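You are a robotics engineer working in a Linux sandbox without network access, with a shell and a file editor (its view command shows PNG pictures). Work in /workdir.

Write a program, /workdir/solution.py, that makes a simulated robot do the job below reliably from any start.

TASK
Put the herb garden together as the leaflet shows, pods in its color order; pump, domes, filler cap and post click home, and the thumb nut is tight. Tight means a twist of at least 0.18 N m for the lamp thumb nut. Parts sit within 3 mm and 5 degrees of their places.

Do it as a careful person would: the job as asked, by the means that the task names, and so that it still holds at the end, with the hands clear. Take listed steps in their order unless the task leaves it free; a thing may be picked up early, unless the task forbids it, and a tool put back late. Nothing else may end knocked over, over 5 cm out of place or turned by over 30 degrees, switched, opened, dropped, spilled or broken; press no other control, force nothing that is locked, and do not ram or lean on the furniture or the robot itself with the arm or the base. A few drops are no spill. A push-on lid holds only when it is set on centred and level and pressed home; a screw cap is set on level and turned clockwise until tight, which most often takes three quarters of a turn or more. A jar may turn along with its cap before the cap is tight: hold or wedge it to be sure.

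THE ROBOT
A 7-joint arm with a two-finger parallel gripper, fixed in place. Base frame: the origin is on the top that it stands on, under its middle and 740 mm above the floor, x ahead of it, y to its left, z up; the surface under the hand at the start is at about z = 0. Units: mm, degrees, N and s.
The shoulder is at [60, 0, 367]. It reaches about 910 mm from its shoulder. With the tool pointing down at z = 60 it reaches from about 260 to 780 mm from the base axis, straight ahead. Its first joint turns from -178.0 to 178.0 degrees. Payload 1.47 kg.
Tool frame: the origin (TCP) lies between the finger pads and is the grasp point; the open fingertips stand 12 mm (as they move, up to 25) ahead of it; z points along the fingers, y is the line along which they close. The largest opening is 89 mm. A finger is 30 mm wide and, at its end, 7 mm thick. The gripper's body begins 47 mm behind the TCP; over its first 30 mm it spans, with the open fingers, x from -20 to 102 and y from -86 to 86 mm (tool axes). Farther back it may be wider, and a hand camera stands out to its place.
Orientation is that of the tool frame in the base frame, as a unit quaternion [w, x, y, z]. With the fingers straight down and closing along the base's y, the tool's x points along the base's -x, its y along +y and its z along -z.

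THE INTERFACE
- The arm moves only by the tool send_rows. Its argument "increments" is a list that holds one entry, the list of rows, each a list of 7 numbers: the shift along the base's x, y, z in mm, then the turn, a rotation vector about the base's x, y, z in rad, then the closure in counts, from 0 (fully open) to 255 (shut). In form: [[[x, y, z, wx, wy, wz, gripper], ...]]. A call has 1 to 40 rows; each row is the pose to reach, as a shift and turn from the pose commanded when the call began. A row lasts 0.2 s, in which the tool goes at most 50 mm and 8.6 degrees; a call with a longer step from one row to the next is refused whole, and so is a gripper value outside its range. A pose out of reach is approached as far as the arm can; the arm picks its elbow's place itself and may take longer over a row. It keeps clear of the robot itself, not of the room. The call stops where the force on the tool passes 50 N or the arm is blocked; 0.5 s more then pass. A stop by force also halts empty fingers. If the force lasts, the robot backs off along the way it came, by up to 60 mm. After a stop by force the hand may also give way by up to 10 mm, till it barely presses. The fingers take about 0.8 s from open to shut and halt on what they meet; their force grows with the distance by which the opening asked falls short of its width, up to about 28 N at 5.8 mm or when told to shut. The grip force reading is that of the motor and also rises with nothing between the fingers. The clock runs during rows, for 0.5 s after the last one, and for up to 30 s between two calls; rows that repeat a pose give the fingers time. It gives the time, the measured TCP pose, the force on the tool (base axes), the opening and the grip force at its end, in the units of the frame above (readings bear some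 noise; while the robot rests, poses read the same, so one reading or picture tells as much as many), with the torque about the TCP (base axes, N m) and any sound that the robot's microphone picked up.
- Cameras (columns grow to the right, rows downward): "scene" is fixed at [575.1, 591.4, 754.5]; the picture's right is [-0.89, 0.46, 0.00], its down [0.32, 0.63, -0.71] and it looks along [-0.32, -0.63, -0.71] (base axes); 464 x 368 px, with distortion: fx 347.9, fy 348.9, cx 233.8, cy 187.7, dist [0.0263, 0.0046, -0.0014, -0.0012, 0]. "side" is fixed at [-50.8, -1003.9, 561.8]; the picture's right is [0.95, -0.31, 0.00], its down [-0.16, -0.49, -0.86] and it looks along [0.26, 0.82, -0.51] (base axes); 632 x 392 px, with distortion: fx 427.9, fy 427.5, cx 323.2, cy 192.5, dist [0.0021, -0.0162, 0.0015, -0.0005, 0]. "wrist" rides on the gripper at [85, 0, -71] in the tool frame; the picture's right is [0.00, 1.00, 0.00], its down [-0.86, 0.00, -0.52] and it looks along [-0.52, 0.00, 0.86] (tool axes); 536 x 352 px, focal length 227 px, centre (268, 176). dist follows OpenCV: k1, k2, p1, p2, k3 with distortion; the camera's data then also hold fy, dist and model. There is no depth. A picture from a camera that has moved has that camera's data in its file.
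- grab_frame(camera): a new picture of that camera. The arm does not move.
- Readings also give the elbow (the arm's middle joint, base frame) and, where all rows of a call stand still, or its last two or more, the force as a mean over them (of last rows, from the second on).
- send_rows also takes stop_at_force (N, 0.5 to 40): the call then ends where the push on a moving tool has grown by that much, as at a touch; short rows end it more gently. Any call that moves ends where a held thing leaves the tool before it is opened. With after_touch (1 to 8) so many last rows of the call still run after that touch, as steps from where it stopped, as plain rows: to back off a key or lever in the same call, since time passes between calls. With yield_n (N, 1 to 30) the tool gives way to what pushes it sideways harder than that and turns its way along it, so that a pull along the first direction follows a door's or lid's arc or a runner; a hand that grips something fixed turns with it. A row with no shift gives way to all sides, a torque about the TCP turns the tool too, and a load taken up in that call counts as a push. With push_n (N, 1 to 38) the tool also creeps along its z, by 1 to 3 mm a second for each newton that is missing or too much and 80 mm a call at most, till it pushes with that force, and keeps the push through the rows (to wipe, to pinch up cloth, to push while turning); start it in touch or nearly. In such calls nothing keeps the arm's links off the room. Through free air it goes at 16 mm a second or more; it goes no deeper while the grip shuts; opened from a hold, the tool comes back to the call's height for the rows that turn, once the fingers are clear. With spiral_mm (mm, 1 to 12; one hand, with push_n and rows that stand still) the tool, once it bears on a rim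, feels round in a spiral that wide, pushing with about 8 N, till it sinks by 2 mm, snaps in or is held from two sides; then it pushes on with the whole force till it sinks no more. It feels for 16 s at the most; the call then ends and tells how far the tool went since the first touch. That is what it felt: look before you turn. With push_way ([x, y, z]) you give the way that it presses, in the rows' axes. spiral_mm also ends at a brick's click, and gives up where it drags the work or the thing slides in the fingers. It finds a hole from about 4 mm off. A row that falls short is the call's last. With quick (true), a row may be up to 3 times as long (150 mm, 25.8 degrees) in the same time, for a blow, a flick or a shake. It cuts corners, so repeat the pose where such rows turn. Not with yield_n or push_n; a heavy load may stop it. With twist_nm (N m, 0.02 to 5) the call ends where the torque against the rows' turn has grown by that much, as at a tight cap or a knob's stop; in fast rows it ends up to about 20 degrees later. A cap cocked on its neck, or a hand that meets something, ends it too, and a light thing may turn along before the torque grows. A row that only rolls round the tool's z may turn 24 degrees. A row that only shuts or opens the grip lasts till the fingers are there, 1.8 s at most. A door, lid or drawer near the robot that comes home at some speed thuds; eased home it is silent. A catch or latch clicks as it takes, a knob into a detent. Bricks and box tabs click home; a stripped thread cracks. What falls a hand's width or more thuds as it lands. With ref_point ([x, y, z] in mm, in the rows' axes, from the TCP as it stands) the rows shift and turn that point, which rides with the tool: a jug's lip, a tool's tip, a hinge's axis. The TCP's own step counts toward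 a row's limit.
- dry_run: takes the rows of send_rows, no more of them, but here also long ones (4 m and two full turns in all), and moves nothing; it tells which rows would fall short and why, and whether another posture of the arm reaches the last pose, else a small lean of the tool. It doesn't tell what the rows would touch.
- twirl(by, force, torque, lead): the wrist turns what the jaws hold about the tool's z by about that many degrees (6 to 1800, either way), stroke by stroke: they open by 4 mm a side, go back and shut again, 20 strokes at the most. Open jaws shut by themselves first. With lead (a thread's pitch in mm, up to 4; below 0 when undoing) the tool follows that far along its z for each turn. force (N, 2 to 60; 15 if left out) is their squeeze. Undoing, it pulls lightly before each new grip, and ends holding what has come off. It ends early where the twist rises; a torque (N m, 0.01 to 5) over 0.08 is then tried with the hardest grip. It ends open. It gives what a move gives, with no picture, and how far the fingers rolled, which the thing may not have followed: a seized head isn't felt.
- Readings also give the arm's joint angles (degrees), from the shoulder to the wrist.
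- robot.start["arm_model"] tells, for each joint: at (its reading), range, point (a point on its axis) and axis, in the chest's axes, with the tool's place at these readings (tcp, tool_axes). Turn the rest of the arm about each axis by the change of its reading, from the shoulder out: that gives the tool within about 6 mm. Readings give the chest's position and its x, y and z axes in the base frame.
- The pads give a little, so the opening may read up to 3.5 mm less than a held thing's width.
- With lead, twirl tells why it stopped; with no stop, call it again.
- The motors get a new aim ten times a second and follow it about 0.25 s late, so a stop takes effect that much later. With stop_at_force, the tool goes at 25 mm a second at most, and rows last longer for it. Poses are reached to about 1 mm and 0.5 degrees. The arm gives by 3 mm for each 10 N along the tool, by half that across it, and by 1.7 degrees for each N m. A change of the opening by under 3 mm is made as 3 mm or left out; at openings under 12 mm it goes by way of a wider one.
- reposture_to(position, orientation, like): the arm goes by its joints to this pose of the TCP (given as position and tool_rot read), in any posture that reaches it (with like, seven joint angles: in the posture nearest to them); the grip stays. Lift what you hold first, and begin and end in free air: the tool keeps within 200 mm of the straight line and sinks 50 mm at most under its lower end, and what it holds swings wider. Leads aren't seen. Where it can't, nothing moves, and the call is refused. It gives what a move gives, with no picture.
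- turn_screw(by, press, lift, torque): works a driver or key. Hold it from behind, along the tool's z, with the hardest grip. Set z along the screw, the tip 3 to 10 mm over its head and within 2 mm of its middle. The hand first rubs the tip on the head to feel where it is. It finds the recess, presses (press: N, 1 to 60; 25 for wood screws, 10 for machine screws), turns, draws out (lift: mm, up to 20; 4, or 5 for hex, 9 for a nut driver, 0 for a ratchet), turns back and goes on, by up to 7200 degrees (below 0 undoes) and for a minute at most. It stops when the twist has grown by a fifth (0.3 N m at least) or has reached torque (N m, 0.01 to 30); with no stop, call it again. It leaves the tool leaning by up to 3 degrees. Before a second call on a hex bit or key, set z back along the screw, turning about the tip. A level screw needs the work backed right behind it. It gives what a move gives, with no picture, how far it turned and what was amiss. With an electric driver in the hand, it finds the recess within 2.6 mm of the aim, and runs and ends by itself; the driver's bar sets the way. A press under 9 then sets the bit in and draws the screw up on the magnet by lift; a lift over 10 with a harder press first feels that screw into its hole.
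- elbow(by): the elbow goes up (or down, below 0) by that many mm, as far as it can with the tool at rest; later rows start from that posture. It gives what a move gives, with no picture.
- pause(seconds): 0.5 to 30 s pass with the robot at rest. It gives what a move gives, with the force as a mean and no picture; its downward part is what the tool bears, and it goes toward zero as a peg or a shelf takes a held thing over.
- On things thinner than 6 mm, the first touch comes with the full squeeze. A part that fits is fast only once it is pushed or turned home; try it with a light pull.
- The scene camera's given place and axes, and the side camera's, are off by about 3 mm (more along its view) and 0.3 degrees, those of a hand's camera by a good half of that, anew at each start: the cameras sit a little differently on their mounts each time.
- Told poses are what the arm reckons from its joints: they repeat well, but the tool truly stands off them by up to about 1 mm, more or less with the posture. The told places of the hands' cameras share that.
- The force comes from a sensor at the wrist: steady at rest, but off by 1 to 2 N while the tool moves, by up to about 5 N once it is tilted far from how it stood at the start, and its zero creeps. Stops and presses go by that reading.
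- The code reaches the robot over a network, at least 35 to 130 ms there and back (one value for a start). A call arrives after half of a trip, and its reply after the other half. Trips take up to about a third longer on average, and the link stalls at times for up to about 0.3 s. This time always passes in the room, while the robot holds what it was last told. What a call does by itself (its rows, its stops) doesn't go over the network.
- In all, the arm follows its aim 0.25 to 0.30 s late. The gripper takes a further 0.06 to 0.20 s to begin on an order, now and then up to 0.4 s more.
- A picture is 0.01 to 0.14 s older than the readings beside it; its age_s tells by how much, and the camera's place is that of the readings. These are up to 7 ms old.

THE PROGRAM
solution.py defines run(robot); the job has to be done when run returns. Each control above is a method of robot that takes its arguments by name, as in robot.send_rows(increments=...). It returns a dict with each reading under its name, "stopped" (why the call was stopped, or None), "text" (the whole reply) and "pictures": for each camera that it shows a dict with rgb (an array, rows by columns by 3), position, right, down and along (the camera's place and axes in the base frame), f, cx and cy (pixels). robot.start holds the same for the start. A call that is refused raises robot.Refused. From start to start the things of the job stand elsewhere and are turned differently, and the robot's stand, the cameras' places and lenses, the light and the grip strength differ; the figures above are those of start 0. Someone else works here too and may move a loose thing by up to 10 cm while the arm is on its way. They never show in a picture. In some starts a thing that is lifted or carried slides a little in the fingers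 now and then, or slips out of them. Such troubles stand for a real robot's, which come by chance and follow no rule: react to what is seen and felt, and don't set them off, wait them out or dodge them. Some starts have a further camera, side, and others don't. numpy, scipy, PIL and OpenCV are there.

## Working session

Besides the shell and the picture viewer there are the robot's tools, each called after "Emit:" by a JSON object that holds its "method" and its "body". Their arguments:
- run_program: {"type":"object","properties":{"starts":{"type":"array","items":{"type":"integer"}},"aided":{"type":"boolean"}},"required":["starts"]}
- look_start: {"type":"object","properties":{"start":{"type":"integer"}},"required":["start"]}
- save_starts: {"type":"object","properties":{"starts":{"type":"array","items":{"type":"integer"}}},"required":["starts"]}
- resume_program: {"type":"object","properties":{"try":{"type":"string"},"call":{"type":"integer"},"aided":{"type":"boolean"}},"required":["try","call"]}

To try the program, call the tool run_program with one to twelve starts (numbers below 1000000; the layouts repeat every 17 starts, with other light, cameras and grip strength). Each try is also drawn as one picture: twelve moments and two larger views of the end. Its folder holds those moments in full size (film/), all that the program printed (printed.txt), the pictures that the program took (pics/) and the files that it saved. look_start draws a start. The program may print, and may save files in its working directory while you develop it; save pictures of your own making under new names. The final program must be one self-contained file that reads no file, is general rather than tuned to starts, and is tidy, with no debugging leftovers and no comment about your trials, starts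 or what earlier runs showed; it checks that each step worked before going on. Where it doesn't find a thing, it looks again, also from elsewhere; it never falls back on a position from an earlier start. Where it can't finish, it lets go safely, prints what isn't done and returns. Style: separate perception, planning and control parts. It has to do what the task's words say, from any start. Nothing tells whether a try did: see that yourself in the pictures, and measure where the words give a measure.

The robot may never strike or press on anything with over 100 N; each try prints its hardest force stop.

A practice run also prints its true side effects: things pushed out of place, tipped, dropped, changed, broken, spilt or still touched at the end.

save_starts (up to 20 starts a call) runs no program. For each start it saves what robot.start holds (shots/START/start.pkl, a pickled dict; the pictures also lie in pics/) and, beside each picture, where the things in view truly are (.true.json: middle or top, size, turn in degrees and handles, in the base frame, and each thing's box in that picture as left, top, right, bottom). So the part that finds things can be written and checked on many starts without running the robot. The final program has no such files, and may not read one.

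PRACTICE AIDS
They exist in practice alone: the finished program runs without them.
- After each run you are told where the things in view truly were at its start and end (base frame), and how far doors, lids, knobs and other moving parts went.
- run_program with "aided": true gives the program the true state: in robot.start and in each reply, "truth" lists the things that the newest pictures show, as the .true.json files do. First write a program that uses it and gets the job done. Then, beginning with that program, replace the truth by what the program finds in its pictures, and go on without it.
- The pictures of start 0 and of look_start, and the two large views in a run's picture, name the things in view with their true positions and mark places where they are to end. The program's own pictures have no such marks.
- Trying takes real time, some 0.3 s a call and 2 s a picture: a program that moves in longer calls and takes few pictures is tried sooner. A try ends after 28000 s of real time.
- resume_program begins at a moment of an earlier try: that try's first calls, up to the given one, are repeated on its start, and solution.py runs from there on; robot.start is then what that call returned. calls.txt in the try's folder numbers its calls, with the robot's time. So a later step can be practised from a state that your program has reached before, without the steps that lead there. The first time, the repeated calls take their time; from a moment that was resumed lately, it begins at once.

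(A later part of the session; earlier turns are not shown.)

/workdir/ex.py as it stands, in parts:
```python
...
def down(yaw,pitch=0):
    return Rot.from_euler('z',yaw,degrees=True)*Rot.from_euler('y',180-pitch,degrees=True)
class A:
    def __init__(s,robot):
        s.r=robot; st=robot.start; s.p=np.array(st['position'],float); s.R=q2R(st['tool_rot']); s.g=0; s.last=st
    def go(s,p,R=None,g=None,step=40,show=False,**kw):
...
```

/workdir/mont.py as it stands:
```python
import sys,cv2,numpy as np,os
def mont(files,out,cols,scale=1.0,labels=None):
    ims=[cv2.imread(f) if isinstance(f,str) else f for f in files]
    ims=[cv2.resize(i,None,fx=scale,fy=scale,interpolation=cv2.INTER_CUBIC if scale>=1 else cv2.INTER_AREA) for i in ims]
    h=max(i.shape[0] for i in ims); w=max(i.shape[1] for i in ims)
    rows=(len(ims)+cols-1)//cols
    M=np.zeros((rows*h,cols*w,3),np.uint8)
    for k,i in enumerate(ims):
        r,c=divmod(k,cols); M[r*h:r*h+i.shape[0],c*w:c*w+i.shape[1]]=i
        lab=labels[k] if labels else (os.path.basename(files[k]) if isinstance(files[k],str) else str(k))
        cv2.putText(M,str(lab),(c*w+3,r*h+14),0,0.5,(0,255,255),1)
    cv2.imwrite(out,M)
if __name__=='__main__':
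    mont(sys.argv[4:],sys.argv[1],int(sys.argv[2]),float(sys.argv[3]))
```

View /workdir/v/a.png

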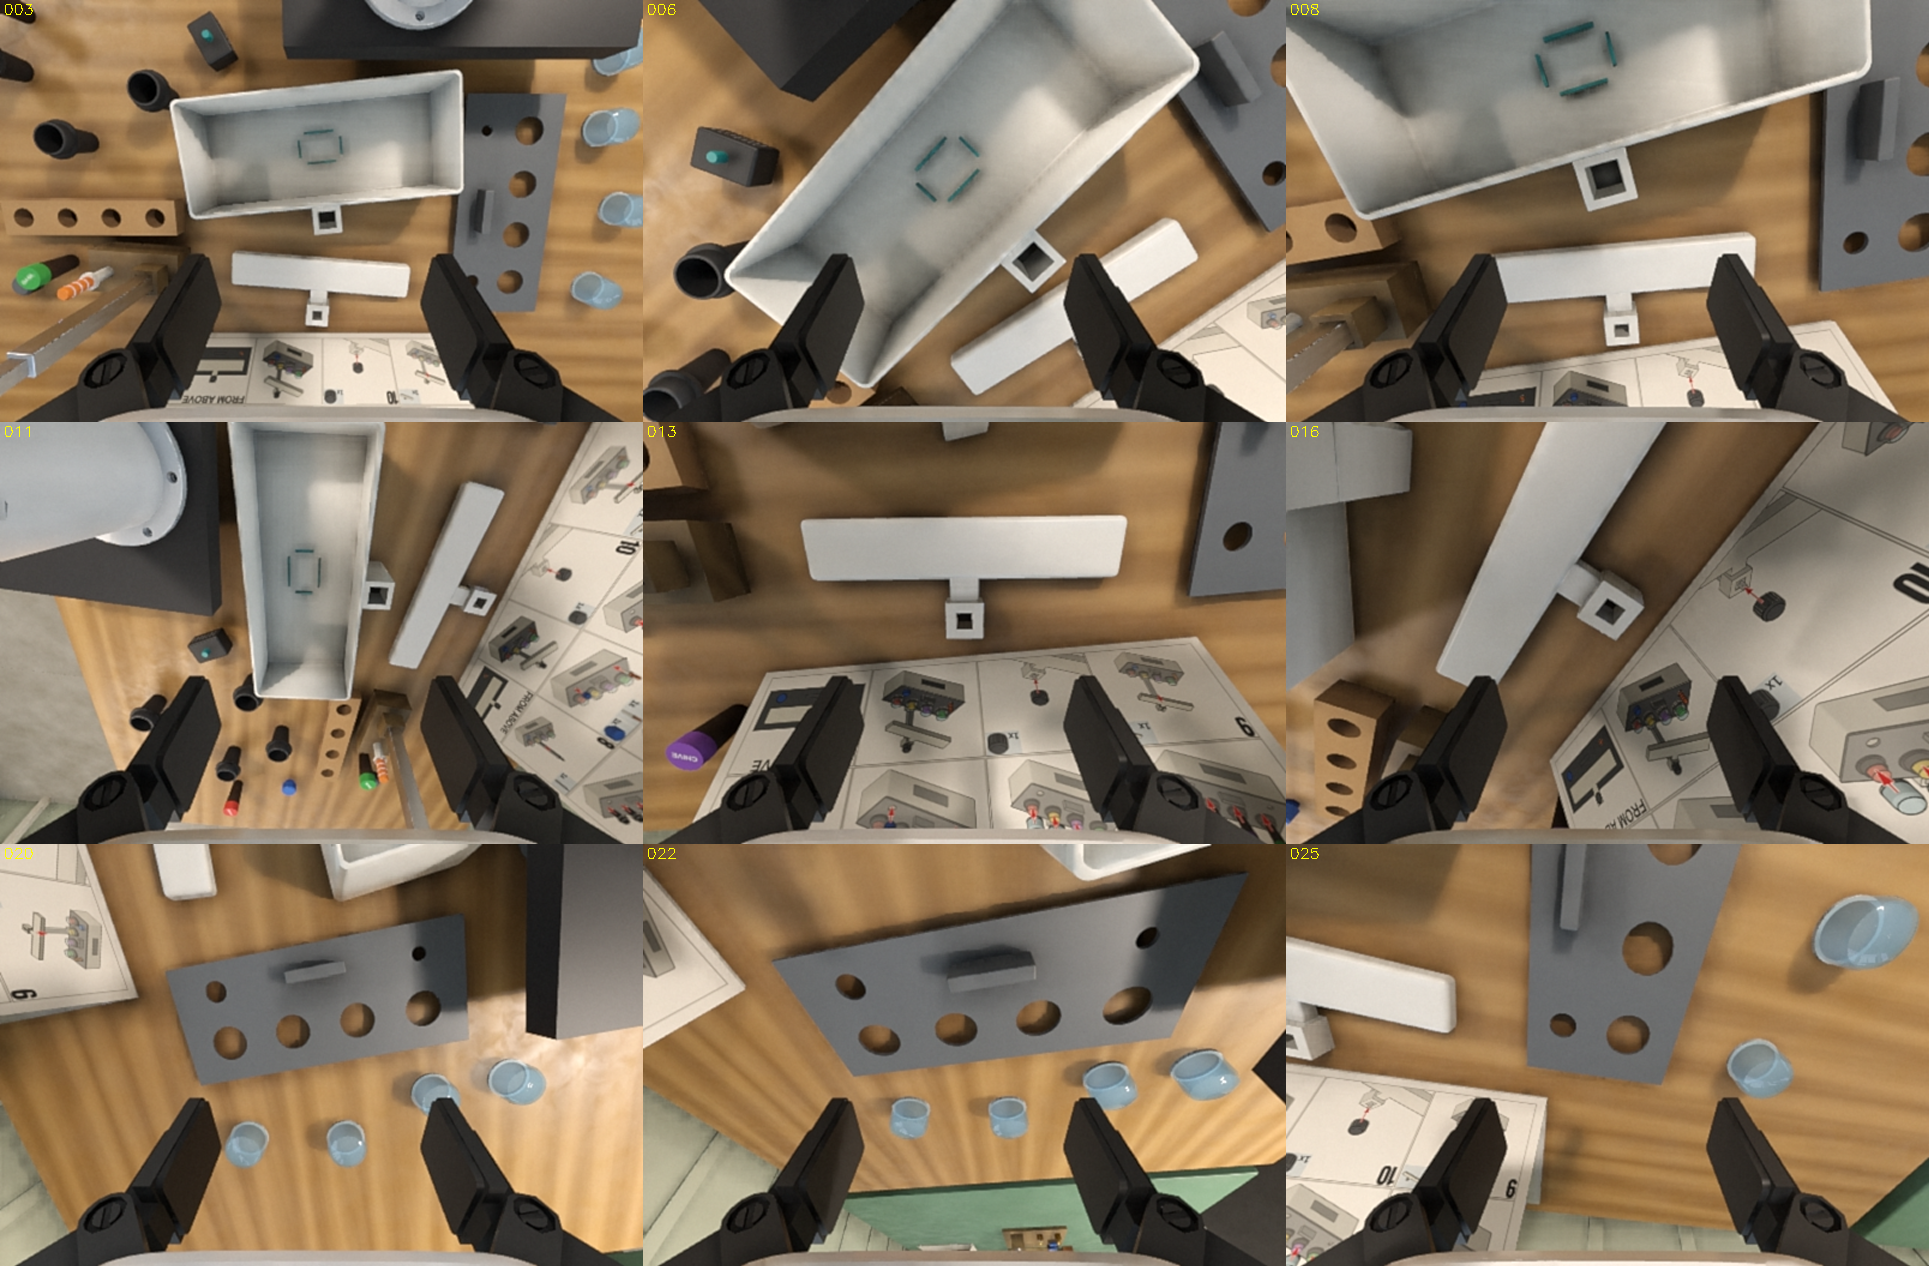

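View /workdir/v/b.png

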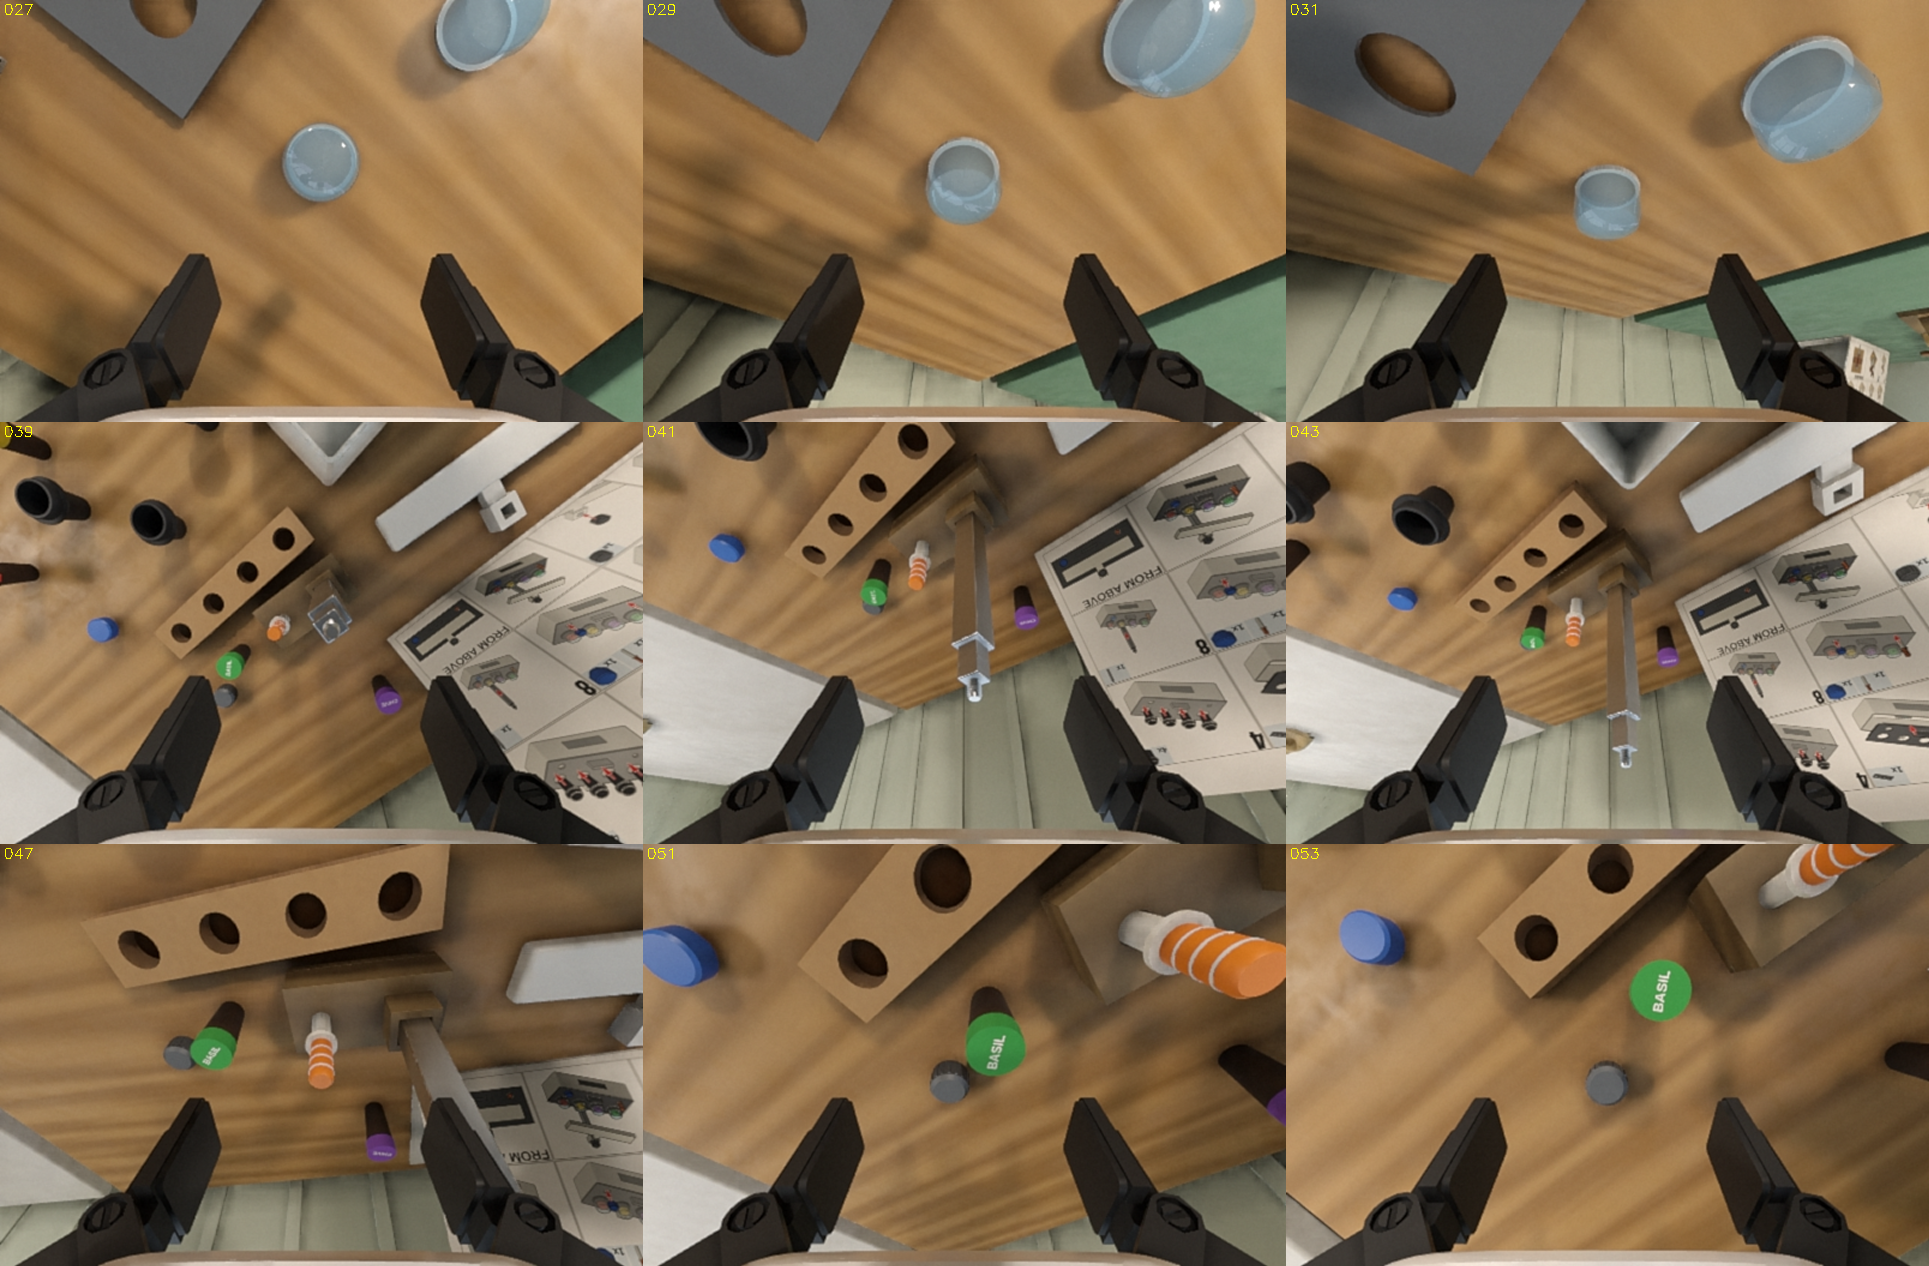

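View /workdir/v/c.png

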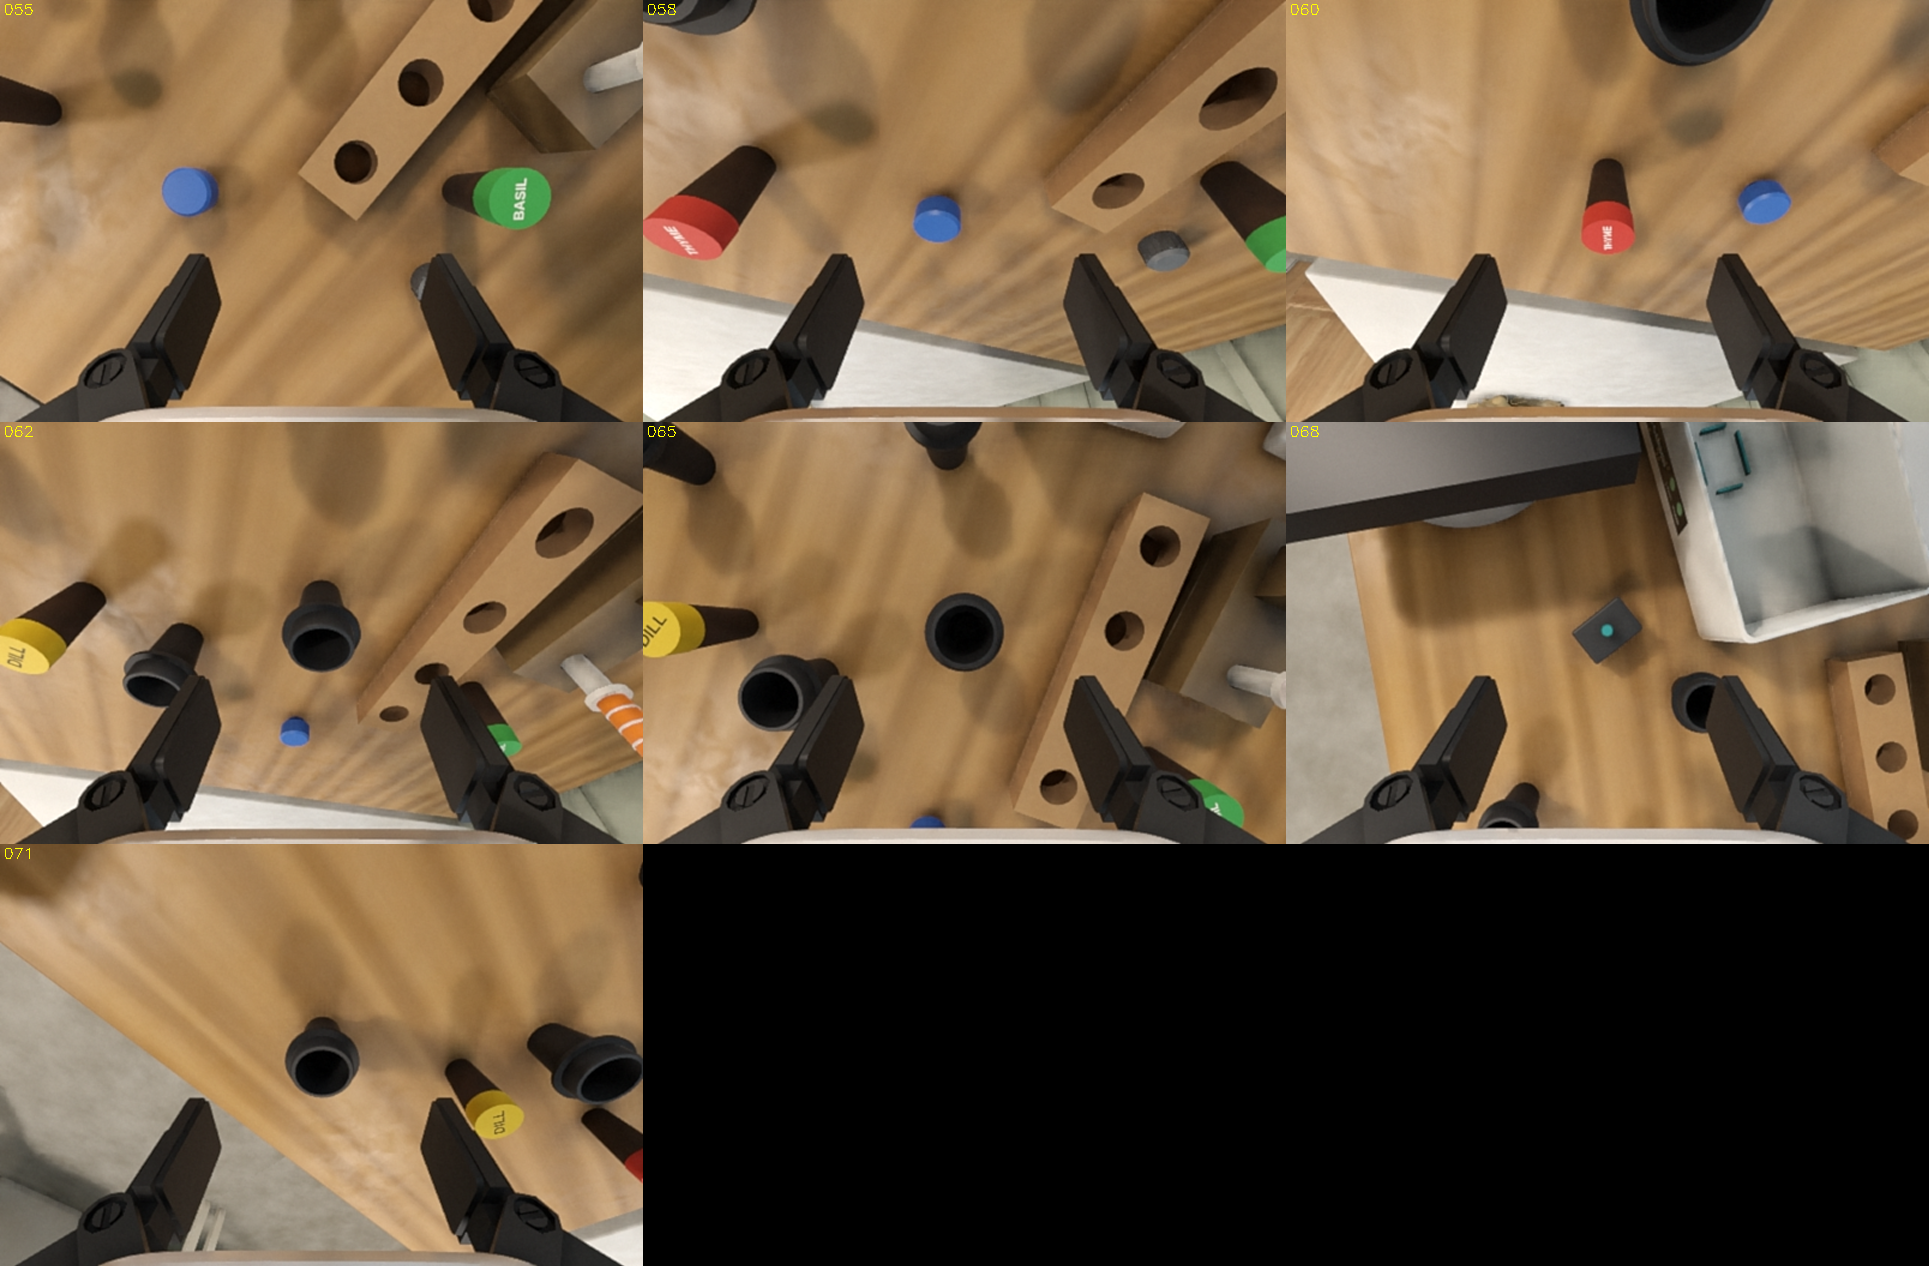

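```bash
cd /workdir; mkdir -p src; cat > src/a_head.py <<'E'
"""Assembles the herb garden kit as its leaflet shows.

Parts of this file:
  1. geometry    poses and the shapes of the kit's parts
  2. perception  finding and measuring parts in the hand camera's pictures
  3. planning    arm kinematics, collision checks, choice of grasps and views
  4. control     moves, grips and guarded pushes
  5. job         the leaflet's steps, each with its check

Units are mm and N; angles are in degrees unless a name says otherwise.
A pose is a 4 x 4 matrix in the robot's base frame.
"""
import itertools

import cv2
import numpy as np
from scipy.spatial.transform import Rotation

E
cat > src/b_geom.py <<'E'

# =============================================================================
# 1. Geometry
# =============================================================================

UP = np.array([0.0, 0.0, 1.0])


def turn(axis, degrees):
    """Rotation matrix about one of the axes 'x', 'y', 'z'."""
    c, s = np.cos(np.radians(degrees)), np.sin(np.radians(degrees))
    i, j = {"x": (1, 2), "y": (2, 0), "z": (0, 1)}[axis]
    rot = np.eye(3)
    rot[i, i], rot[i, j], rot[j, i], rot[j, j] = c, -s, s, c
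    return rot


def pose(place=(0, 0, 0), rot=None):
    out = np.eye(4)
    out[:3, 3] = place
    if rot is not None:
        out[:3, :3] = rot
    return out


def upright(x, y, z=0.0, yaw=0.0):
    return pose((x, y, z), turn("z", yaw))


def inverse(frame):
    return pose(-frame[:3, :3].T @ frame[:3, 3], frame[:3, :3].T)


def carry(frame, points):
    """Points given in a frame, expressed in that frame's parent."""
    return np.asarray(points, float) @ frame[:3, :3].T + frame[:3, 3]


def shifted(frame, by):
    return pose(frame[:3, 3] + by, frame[:3, :3])


def raised(frame, height):
    return shifted(frame, height * UP)


def nudge(twist):
    """Small motion from three shifts (mm) and a rotation vector (degrees)."""
    return pose(twist[:3], cv2.Rodrigues(np.radians(np.asarray(twist[3:6], float)))[0])


def rotvec(rot):
    return Rotation.from_matrix(rot).as_rotvec()


def yaw_of(frame):
    return float(np.degrees(np.arctan2(frame[1, 0], frame[0, 0])))


def lean_of(frame):
    return float(np.degrees(np.arccos(np.clip(frame[2, 2], -1, 1))))


def wrap(angle, period=360.0):
    return (angle + period / 2) % period - period / 2


def unit(vectors):
    return vectors / np.maximum(np.linalg.norm(vectors, axis=-1, keepdims=True), 1e-9)


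def apart(a, b):
    """Level distance between two poses."""
    return float(np.linalg.norm(a[:2, 3] - b[:2, 3]))


class Shape:
    """A part's model: solids that hide and block, and edges that show in pictures."""

    def __init__(self):
        self.boxes = []     # (middle, half sizes)
        self.cones = []     # (x, y, r0, z0, r1, z1), upright frustums
        self.limbs = []     # the cones whose outline counts as an edge
        self.points = np.zeros((0, 3))
        self.tangents = np.zeros((0, 3))

    def _add_edge(self, points, tangents):
        self.points = np.vstack([self.points, points])
        self.tangents = np.vstack([self.tangents, np.broadcast_to(tangents, points.shape)])
        return self

    def line(self, a, b, count=8):
        a, b = np.array(a, float), np.array(b, float)
        along = 0.1 + 0.8 * (np.arange(count)[:, None] + 0.5) / count
        return self._add_edge(a + along * (b - a), unit(b - a))

    def frame(self, length, width, z, x=0.0, y=0.0, counts=(8, 8)):
        """The four edges of a level rectangle."""
        a, b = length / 2, width / 2
        for s in (-1, 1):
            self.line((x - a, y + s * b, z), (x + a, y + s * b, z), counts[0])
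            self.line((x + s * a, y - b, z), (x + s * a, y + b, z), counts[1])
        return self

    def corners(self, length, width, z0, z1, x=0.0, y=0.0, count=4):
        """The four upright edges of a box."""
        for a, b in itertools.product((-length / 2, length / 2), (-width / 2, width / 2)):
            self.line((x + a, y + b, z0), (x + a, y + b, z1), count)
        return self

    def ring(self, radius, z, x=0.0, y=0.0, count=36):
        angle = 2 * np.pi * (np.arange(count) + 0.5) / count
        c, s, zero = np.cos(angle), np.sin(angle), np.zeros(count)
        return self._add_edge(np.c_[x + radius * c, y + radius * s, zero + z], np.c_[-s, c, zero])

    def box(self, length, width, z0, z1, x=0.0, y=0.0):
        self.boxes.append((np.array([x, y, (z0 + z1) / 2]), np.array([length, width, z1 - z0]) / 2))
        return self

    def cone(self, r0, z0, r1, z1, x=0.0, y=0.0, limb=8):
        self.cones.append((x, y, r0, z0, r1, z1))
        if limb:
            self.limbs.append((x, y, r0, z0, r1, z1, limb))
        return self

    def outline(self, eye):
        """Edge points and tangents for an eye at the given place in the part's frame."""
        points, tangents = [self.points], [self.tangents]
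        for x, y, r0, z0, r1, z1, count in self.limbs:
            away = max(np.hypot(eye[0] - x, eye[1] - y), 1e-6)
            cosine = (r0 + (r1 - r0) / (z1 - z0) * (eye[2] - z0)) / away
            along = 0.1 + 0.8 * (np.arange(count)[:, None] + 0.5) / count
            for side in (-1, 1):
                angle = np.arctan2(eye[1] - y, eye[0] - x) + side * np.arccos(np.clip(cosine, -1, 1))
                size = 1.0 if abs(cosine) < 1 else 0.0    # no outline: bury the points in the solid
                c, s = size * np.cos(angle), size * np.sin(angle)
                a, b = np.array([x + r0 * c, y + r0 * s, z0]), np.array([x + r1 * c, y + r1 * s, z1])
                points.append(a + along * (b - a))
                tangents.append(np.tile(unit(b - a), (count, 1)))
        return np.vstack(points), np.vstack(tangents)

    def hides(self, points, eye, grow=-0.25):
        """Which of the points (in the part's frame) this shape hides from the eye."""
        way = eye - points
        way = np.where(np.abs(way) < 1e-9, 1e-9, way)
        hidden = np.zeros(len(points), bool)
        for middle, half in self.boxes:
            a, b = (middle - half - grow - points) / way, (middle + half + grow - points) / way
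            first, last = np.minimum(a, b).max(axis=1), np.maximum(a, b).min(axis=1)
            hidden |= np.maximum(first, 0) < np.minimum(last, 1)
        for x, y, r0, z0, r1, z1 in self.cones:
            a, b = (z0 - grow - points[:, 2]) / way[:, 2], (z1 + grow - points[:, 2]) / way[:, 2]
            first, last = np.maximum(np.minimum(a, b), 0), np.minimum(np.maximum(a, b), 1)
            slope = (r1 - r0) / (z1 - z0)
            radius, widen = r0 + grow + slope * (points[:, 2] - z0), slope * way[:, 2]
            off = points[:, :2] - (x, y)
            square = (way[:, :2] ** 2).sum(axis=1) - widen ** 2
            linear = (off * way[:, :2]).sum(axis=1) - radius * widen
            rest = (off ** 2).sum(axis=1) - radius ** 2
            deepest = np.clip(-linear / np.where(np.abs(square) < 1e-9, 1e-9, square), first, last)
            for t in (first, last, deepest):
                hidden |= (first < last) & (square * t * t + 2 * linear * t + rest < 0)
        return hidden

    def distance(self, points):
        """Distance of points (in the part's frame) from the solids, below 0 inside."""
        best = np.full(len(points), 1e9)
        for middle, half in self.boxes:
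            out = np.abs(points - middle) - half
            best = np.minimum(best, np.linalg.norm(np.maximum(out, 0), axis=1) + np.minimum(out.max(axis=1), 0))
        for x, y, r0, z0, r1, z1 in self.cones:
            radius = np.interp(points[:, 2], (z0, z1), (r0, r1))
            out = np.c_[np.hypot(points[:, 0] - x, points[:, 1] - y) - radius,
                        np.abs(points[:, 2] - (z0 + z1) / 2) - (z1 - z0) / 2]
            best = np.minimum(best, np.linalg.norm(np.maximum(out, 0), axis=1) + np.minimum(out.max(axis=1), 0))
        return best

E
cat > dev.py <<'E'
import json,glob,cv2,numpy as np,os
exec(open('/workdir/src/a_head.py').read()+open('/workdir/src/b_geom.py').read())
from mont import mont
def loadpic(f):
    d=json.load(open(f[:-4]+'.json')); d['rgb']=cv2.imread(f)[:,:,::-1].copy(); return d
class Cam:
    def __init__(s,d,fix=np.zeros(6)):
        s.d=d; s.rgb=d['rgb']; R=np.array([d['right'],d['down'],d['along']]).T
        u,_,v=np.linalg.svd(R); s.told=pose(d['position'],u@v); s.f=d['f']; s.c=np.array([d['cx'],d['cy']]); s.set(fix)
        s.lab=cv2.GaussianBlur(cv2.cvtColor(s.rgb.astype(np.float32)/255,cv2.COLOR_RGB2Lab),(0,0),0.6)
    def set(s,fix): s.T=s.told@nudge(fix); s.eye=s.T[:3,3]
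    def proj(s,P):
        q=(np.asarray(P,float)-s.eye)@s.T[:3,:3]; xy=q[...,:2]/q[...,2:]
        if 'dist' in s.d:
            k1,k2,p1,p2,k3=s.d['dist']; x,y=xy[...,0],xy[...,1]; r2=x*x+y*y; k=1+k1*r2+k2*r2*r2
            xy=np.stack([x*k+2*p1*x*y+p2*(r2+2*x*x),(y*k+p1*(r2+2*y*y)+2*p2*x*y)*s.d['fy']/s.f],-1)
        return xy*s.f+s.c+OFF
    def plane(s,T,x0,x1,y0,y1,res):
        X,Y=np.meshgrid(np.arange(x0,x1,res),np.arange(y1,y0,-res))
        uv=s.proj(carry(T,np.stack([X,Y,0*X],-1))).astype(np.float32)
        im=cv2.remap(s.rgb,uv[...,0],uv[...,1],cv2.INTER_CUBIC)[:,:,::-1].copy()
        return im
OFF=np.array([-0.5,-0.5])
def grid(im,x0,x1,y0,y1,res,g=10):
    o=im.copy()
    for x in range(int(np.ceil(x0/g))*g,int(x1)+1,g):
        u=int(round((x-x0)/res)); cv2.line(o,(u,0),(u,o.shape[0]),(0,255,255) if x==0 else (255,255,0),1)
        if (x//g)%2==0: cv2.putText(im,str(x),(u+1,o.shape[0]-4),0,0.35,(0,0,255),1)
    for y in range(int(np.ceil(y0/g))*g,int(y1)+1,g):
        v=int(round((y1-y)/res)); cv2.line(o,(0,v),(o.shape[1],v),(0,255,255) if y==0 else (255,255,0),1)
        if (y//g)%2==0: cv2.putText(im,str(y),(1,v-1),0,0.35,(0,0,255),1)
    return cv2.addWeighted(o,0.25,im,0.75,0)
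def rect(c,T,x0,x1,y0,y1,res,g=10): return grid(c.plane(T,x0,x1,y0,y1,res),x0,x1,y0,y1,res,g)
def side(c,p,x0,x1,z0,z1,res,g=10):
    a=np.arctan2(*(np.array(p[:2])-c.eye[:2])[::-1])
    T=pose([p[0],p[1],0],turn('z',np.degrees(a)-90)@turn('x',90)); return rect(c,T,x0,x1,z0,z1,res,g)
def W(run,n,fix=np.zeros(6),cam='wrist'): return Cam(loadpic(glob.glob(f'/workdir/runs/{run:03d}_*/pics/{n:03d}_{cam}.png')[0]),fix)
E
python3 - <<'E'
exec(open('/workdir/dev.py').read())
ims=[rect(W(3,3),upright(250,-92,88,-84),-170,170,-90,90,0.36),rect(W(3,6),upright(250,-92,3,-84),-50,50,-50,40,0.18),
rect(W(3,20),upright(315,165,11,0),-170,170,-90,90,0.36),rect(W(3,13),upright(438,-95,14,-95),-170,170,-90,90,0.36)]
mont(ims,'v/a.png',2)
E
```

```text
(no output)
```

View /workdir/v/a.png

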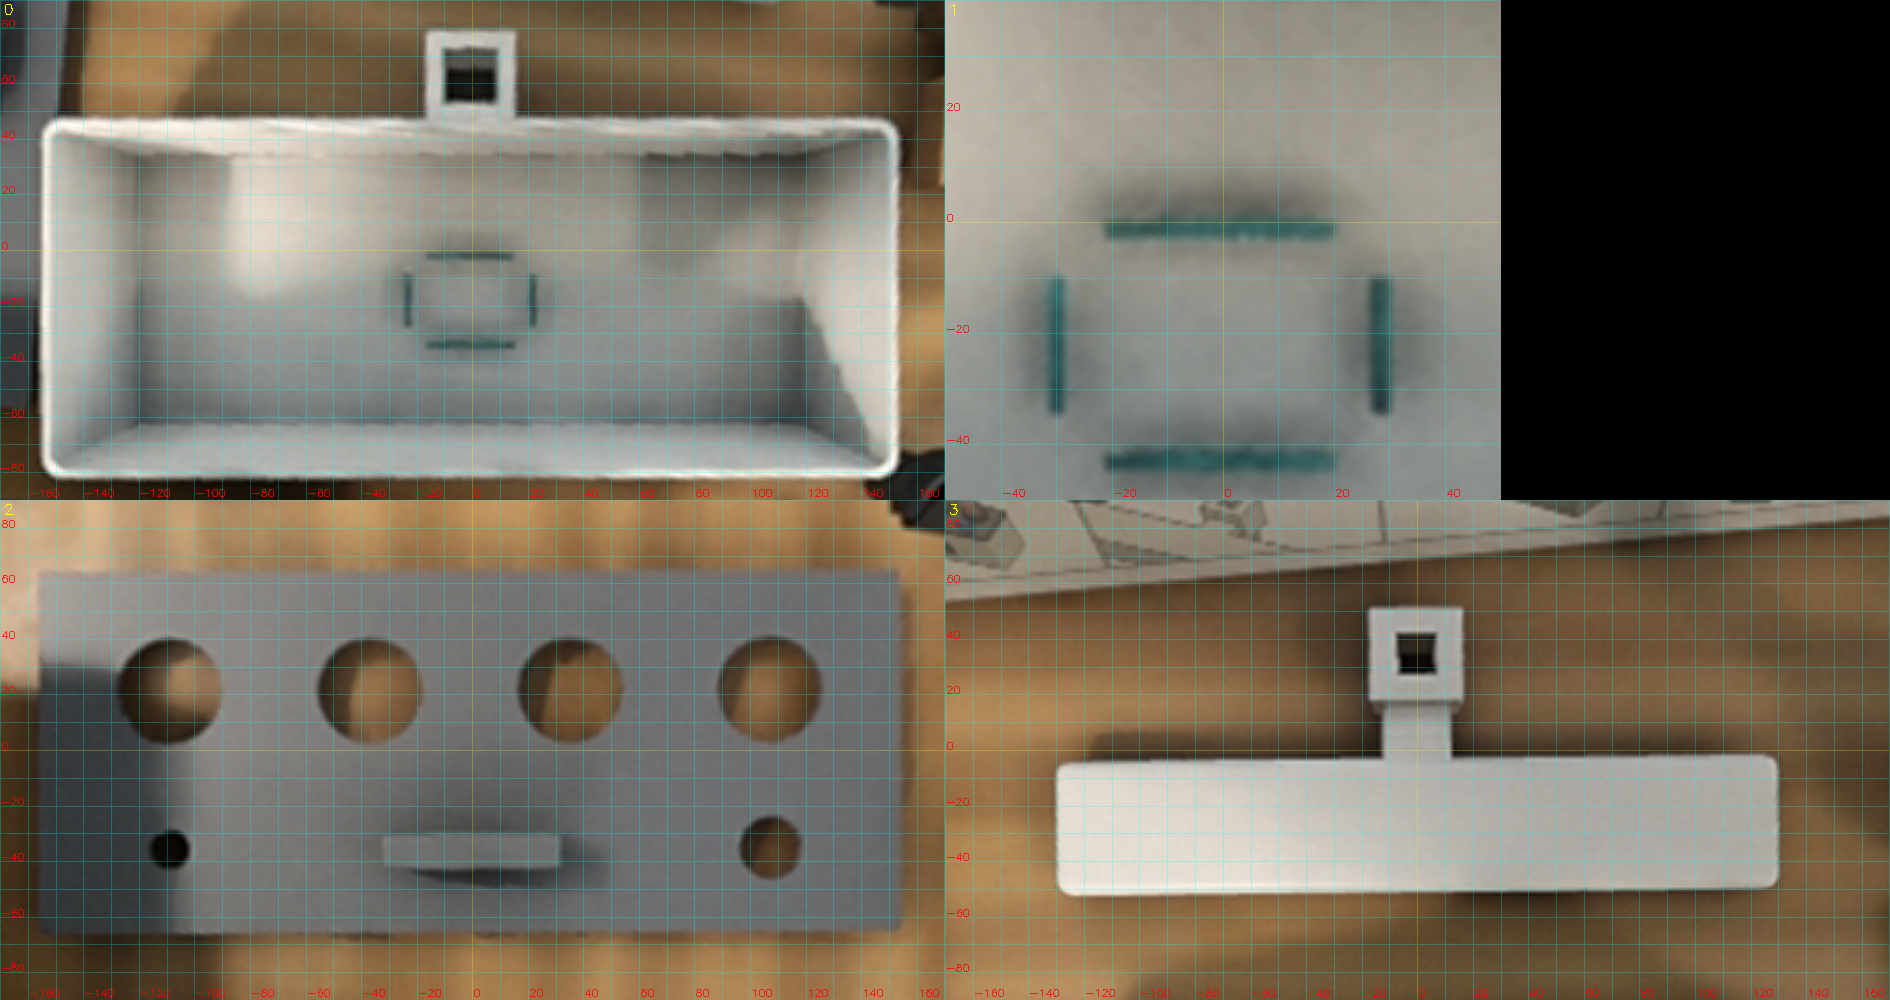

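```bash
cd /workdir; python3 - <<'E'
import json,glob
S={}
for f in glob.glob('/workdir/shots/*/pics/*.true.json'):
    for t in json.load(open(f))['things']: S.setdefault(t['name'],set()).add((tuple(t['size']),tuple(t['foot_top_z']),t['tilt']))
for k,v in S.items(): print(k,v)
E
cat > solution.py <<'E'
exec(open('/workdir/ex.py').read())
def run(robot):
    a=A(robot)
    def rp(p,R):
        q=R.as_quat(); az=np.degrees(np.arctan2(p[1],p[0]-60)); x=-R.as_matrix()[:,0]; y=R.as_matrix()[:,1]; yaw=np.degrees(np.arctan2(-y[0],y[1]))
        j7=(180+az-yaw+180)%360-180
        r=robot.reposture_to(position=list(map(float,p)),orientation=[q[3],q[0],q[1],q[2]],like=[az,0,0,90,0,90,float(np.clip(j7,-170,170))]); a.p=np.array(p,float); a.R=R; print(r['text'])
    def grab(*c):
        for k in c: robot.grab_frame(camera=k)
    # gripper near the scene camera
    for yaw,g in ((-115,0),(-25,0),(65-180+0,150),(-115,255)):
        a.g=g
        rp([470,340,470],down(yaw)); a.go(a.p); a.go(a.p); a.go(a.p,show=True); grab('scene','wrist')
    a.g=0
    rp([350,-250,400],down(-90))
    rp([100,-600,350],down(-17-180)); grab('side')
    a.go([100,-600,300]); grab('side')
    rp([100,-600,300],down(-17-90)); grab('side')
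E
```

```text
herb garden tank {((310.0, 162.0, 88.0), (0.0, 88.0), 0)}
planting deck {((310.0, 130.0, 35.0), (0.0, 35.0), 0)}
grow basket {((49.0, 49.0, 57.0), (0.0, 57.0), 0)}
basil seed pod {((30.0, 30.0, 64.0), (0.0, 64.0), 0)}
chive seed pod {((30.0, 30.0, 64.0), (0.0, 64.0), 0), ((30.0, 30.0, 64.0), (5.0, 69.0), 0)}
dill seed pod {((30.0, 30.0, 64.0), (0.0, 64.0), 0)}
thyme seed pod {((30.0, 30.0, 64.0), (0.0, 64.0), 0)}
water gauge {((22.0, 22.0, 98.0), (8.0, 106.0), 0)}
grow lamp {((260.0, 99.0, 24.0), (0.0, 24.0), 0)}
water pump {((52.0, 36.0, 40.0), (0.0, 40.0), 0)}
grow dome {((47.0, 47.0, 38.0), (0.0, 38.0), 0)}
filler cap {((32.0, 32.0, 23.0), (0.0, 23.0), 0)}
```

Emit:
{"method": "run_program", "body": {"starts": [0]}}

```text
start 0: the program ran to its end; ended at 34 s after 31 calls; force stops 0; side effects: none; picture: runs/004_start0/film.png
truly, at the start (base frame, mm): herb garden tank middle [250.0, -92.0, 44.0], turned -84.0 degrees; planting deck middle [315.0, 165.0, 18.0], turned 0.0 degrees; grow basket middle [-5.0, -373.0, 29.0], turned -31.0 degrees; basil seed pod middle [396.0, -467.0, 32.0], turned 131.0 degrees; grow basket middle [165.0, -299.0, 29.0], turned -177.0 degrees; chive seed pod middle [558.0, -347.0, 32.0], turned -111.0 degrees; grow basket middle [129.0, -492.0, 29.0], turned -76.0 degrees; dill seed pod middle [62.0, -473.0, 32.0], turned 69.0 degrees; grow basket middle [222.0, -417.0, 29.0], turned 53.0 degrees; thyme seed pod middle [137.0, -605.0, 32.0], turned 112.0 degrees; water gauge middle [397.0, -383.0, 57.0], turned -94.0 degrees; grow lamp middle [438.0, -95.0, 12.0], turned -95.0 degrees; water pump middle [101.0, -229.0, 20.0], turned -152.0 degrees; grow dome middle [203.0, 290.0,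 19.0], turned -69.0 degrees; grow dome middle [314.0, 334.0, 19.0], turned -168.0 degrees; grow dome middle [435.0, 313.0, 19.0], turned 102.0 degrees
truly, at the end (base frame, mm): herb garden tank middle [250.0, -92.0, 44.0], turned -84.0 degrees; planting deck middle [315.0, 165.0, 18.0], turned 0.0 degrees; grow basket middle [-5.0, -373.0, 29.0], turned -31.0 degrees; basil seed pod middle [396.0, -467.0, 32.0], turned 131.0 degrees; grow basket middle [165.0, -299.0, 29.0], turned -177.0 degrees; chive seed pod middle [558.0, -347.0, 32.0], turned -111.0 degrees; grow basket middle [129.0, -492.0, 29.0], turned -76.0 degrees; dill seed pod middle [62.0, -473.0, 32.0], turned 69.0 degrees; grow basket middle [222.0, -417.0, 29.0], turned 53.0 degrees; thyme seed pod middle [137.0, -605.0, 32.0], turned 112.0 degrees; water gauge middle [397.0, -383.0, 57.0], turned -94.0 degrees; grow lamp middle [438.0, -95.0, 12.0], turned -95.0 degrees; water pump middle [101.0, -229.0, 20.0], turned -152.0 degrees; grow dome middle [203.0, 290.0, 19.0], turned -69.0 degrees; grow dome middle [314.0, 334.0, 19.0], turned -168.0 degrees; grow dome middle [435.0, 313.0, 19.0], turned 102.0 degrees
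ow: [148.1, 72.8, 641.9]
chest position: [-0.0, 0.0, 366.9]
chest axes: [[1.0, 0.0, 0.0], [0.0, 1.0, 0.0], [0.0, 0.0, 1.0]]
go [470. 340. 470.] time: 19.7
position: [470.7, 340.0, 470.1]
tool_rot: [0.001, 0.843, 0.537, -0.001]
force: [0.1, 0.3, -0.1]
mean force: [0.27, 0.16, -0.2]
torque: [-0.05, 0.02, 0.0]
gripper_width: 36.4
finger_force: 0.1
joint angles: [38.9, 12.4, 0.9, 78.0, -0.2, 89.7, -25.2]
elbow: [148.2, 72.0, 642.1]
joints allow a turn about the tool's z of: [200.0, -150.0]
chest position: [-0.0, 0.0, 366.9]
chest axes: [[1.0, 0.0, 0.0], [0.0, 1.0, 0.0], [0.0, 0.0, 1.0]]
time: 20.8
position: [470.7, 340.0, 470.1]
tool_rot: [0.001, 0.843, 0.537, -0.001]
force: [0.0, 0.0, -0.2]
torque: [0.0, 0.0, 0.0]
gripper_width: 36.4
finger_force: 0.1
joint angles: [38.9, 12.4, 0.9, 78.0, -0.2, 89.7, -25.2]
elbow: [148.2, 72.0, 642.1]
chest position: [-0.0, 0.0, 366.9]
chest axes: [[1.0, 0.0, 0.0], [0.0, 1.0, 0.0], [0.0, 0.0, 1.0]]
go [470. 340. 470.] time: 24.6
position: [470.7, 340.0, 470.1]
tool_rot: [0.001, 0.843, 0.537, -0.001]
force: [0.3, 0.1, -0.3]
mean force: [0.26, 0.13, -0.2]
torque: [-0.03, 0.05, 0.0]
gripper_width: 0.0
finger_force: 20.5
joint angles: [38.9, 12.4, 0.9, 78.0, -0.2, 89.7, -25.2]
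elbow: [148.2, 72.0, 642.1]
joints allow a turn about the tool's z of: [200.0, -150.0]
chest position: [-0.0, 0.0, 366.9]
chest axes: [[1.0, 0.0, 0.0], [0.0, 1.0, 0.0], [0.0, 0.0, 1.0]]
time: 27.7
position: [349.7, -250.5, 400.3]
tool_rot: [0.001, 0.708, 0.706, 0.002]
force: [0.0, 0.0, 0.1]
torque: [-0.02, 0.01, 0.0]
gripper_width: 0.0
finger_force: 20.6
joint angles: [-19.3, -19.8, -18.4, 123.7, -6.2, 75.2, -124.9]
elbow: [5.0, 2.1, 660.1]
chest position: [-0.0, 0.0, 366.9]
chest axes: [[1.0, -0.0001, 0.0], [0.0001, 1.0, 0.0], [0.0, 0.0, 1.0]]
time: 29.8
position: [99.4, -600.2, 349.9]
tool_rot: [0.0, 0.989, -0.147, 0.003]
force: [0.2, 0.1, -0.3]
torque: [-0.02, 0.03, -0.02]
gripper_width: 0.0
finger_force: 20.6
joint angles: [-85.8, 25.7, -0.7, 78.9, 0.6, 75.4, -69.7]
elbow: [72.0, -173.9, 608.0]
chest position: [-0.1, 0.0, 366.9]
chest axes: [[1.0, -0.0002, 0.0], [0.0002, 1.0, 0.0], [0.0, 0.0, 1.0]]
time: 33.6
position: [99.8, -600.6, 300.2]
tool_rot: [0.0, 0.803, 0.596, -0.001]
force: [0.4, -0.1, 0.0]
torque: [0.01, 0.06, -0.01]
gripper_width: 88.8
finger_force: 0.0
joint angles: [-102.8, 28.4, 21.5, 85.1, -10.9, 68.5, -152.8]
elbow: [37.8, -182.1, 602.0]
chest position: [-0.0, 0.0, 366.9]
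chest axes: [[1.0, 0.0, 0.0], [0.0, 1.0, 0.0], [0.0, 0.0, 1.0]]
```

```bash
cd /workdir; python3 - <<'E'
exec(open('/workdir/dev.py').read())
ims=[side(W(3,31),(435,313),-40,40,-30,60,0.2),side(W(3,62),(222,-417),-40,40,-20,90,0.2),side(W(3,60),(137,-605),-40,40,-20,90,0.2),
side(W(3,58),(260,-563),-40,40,-20,60,0.2),side(W(3,47),(397,-383),-40,40,10,120,0.2),
side(W(3,41),(402,-322),-40,40,140,250,0.2),side(W(3,43),(402,-322),-80,80,0,250,0.45),side(W(3,51),(405,-538),-40,40,-20,60,0.2)]
mont(ims,'v/a.png',4)
E
```

```text
(no output)
```

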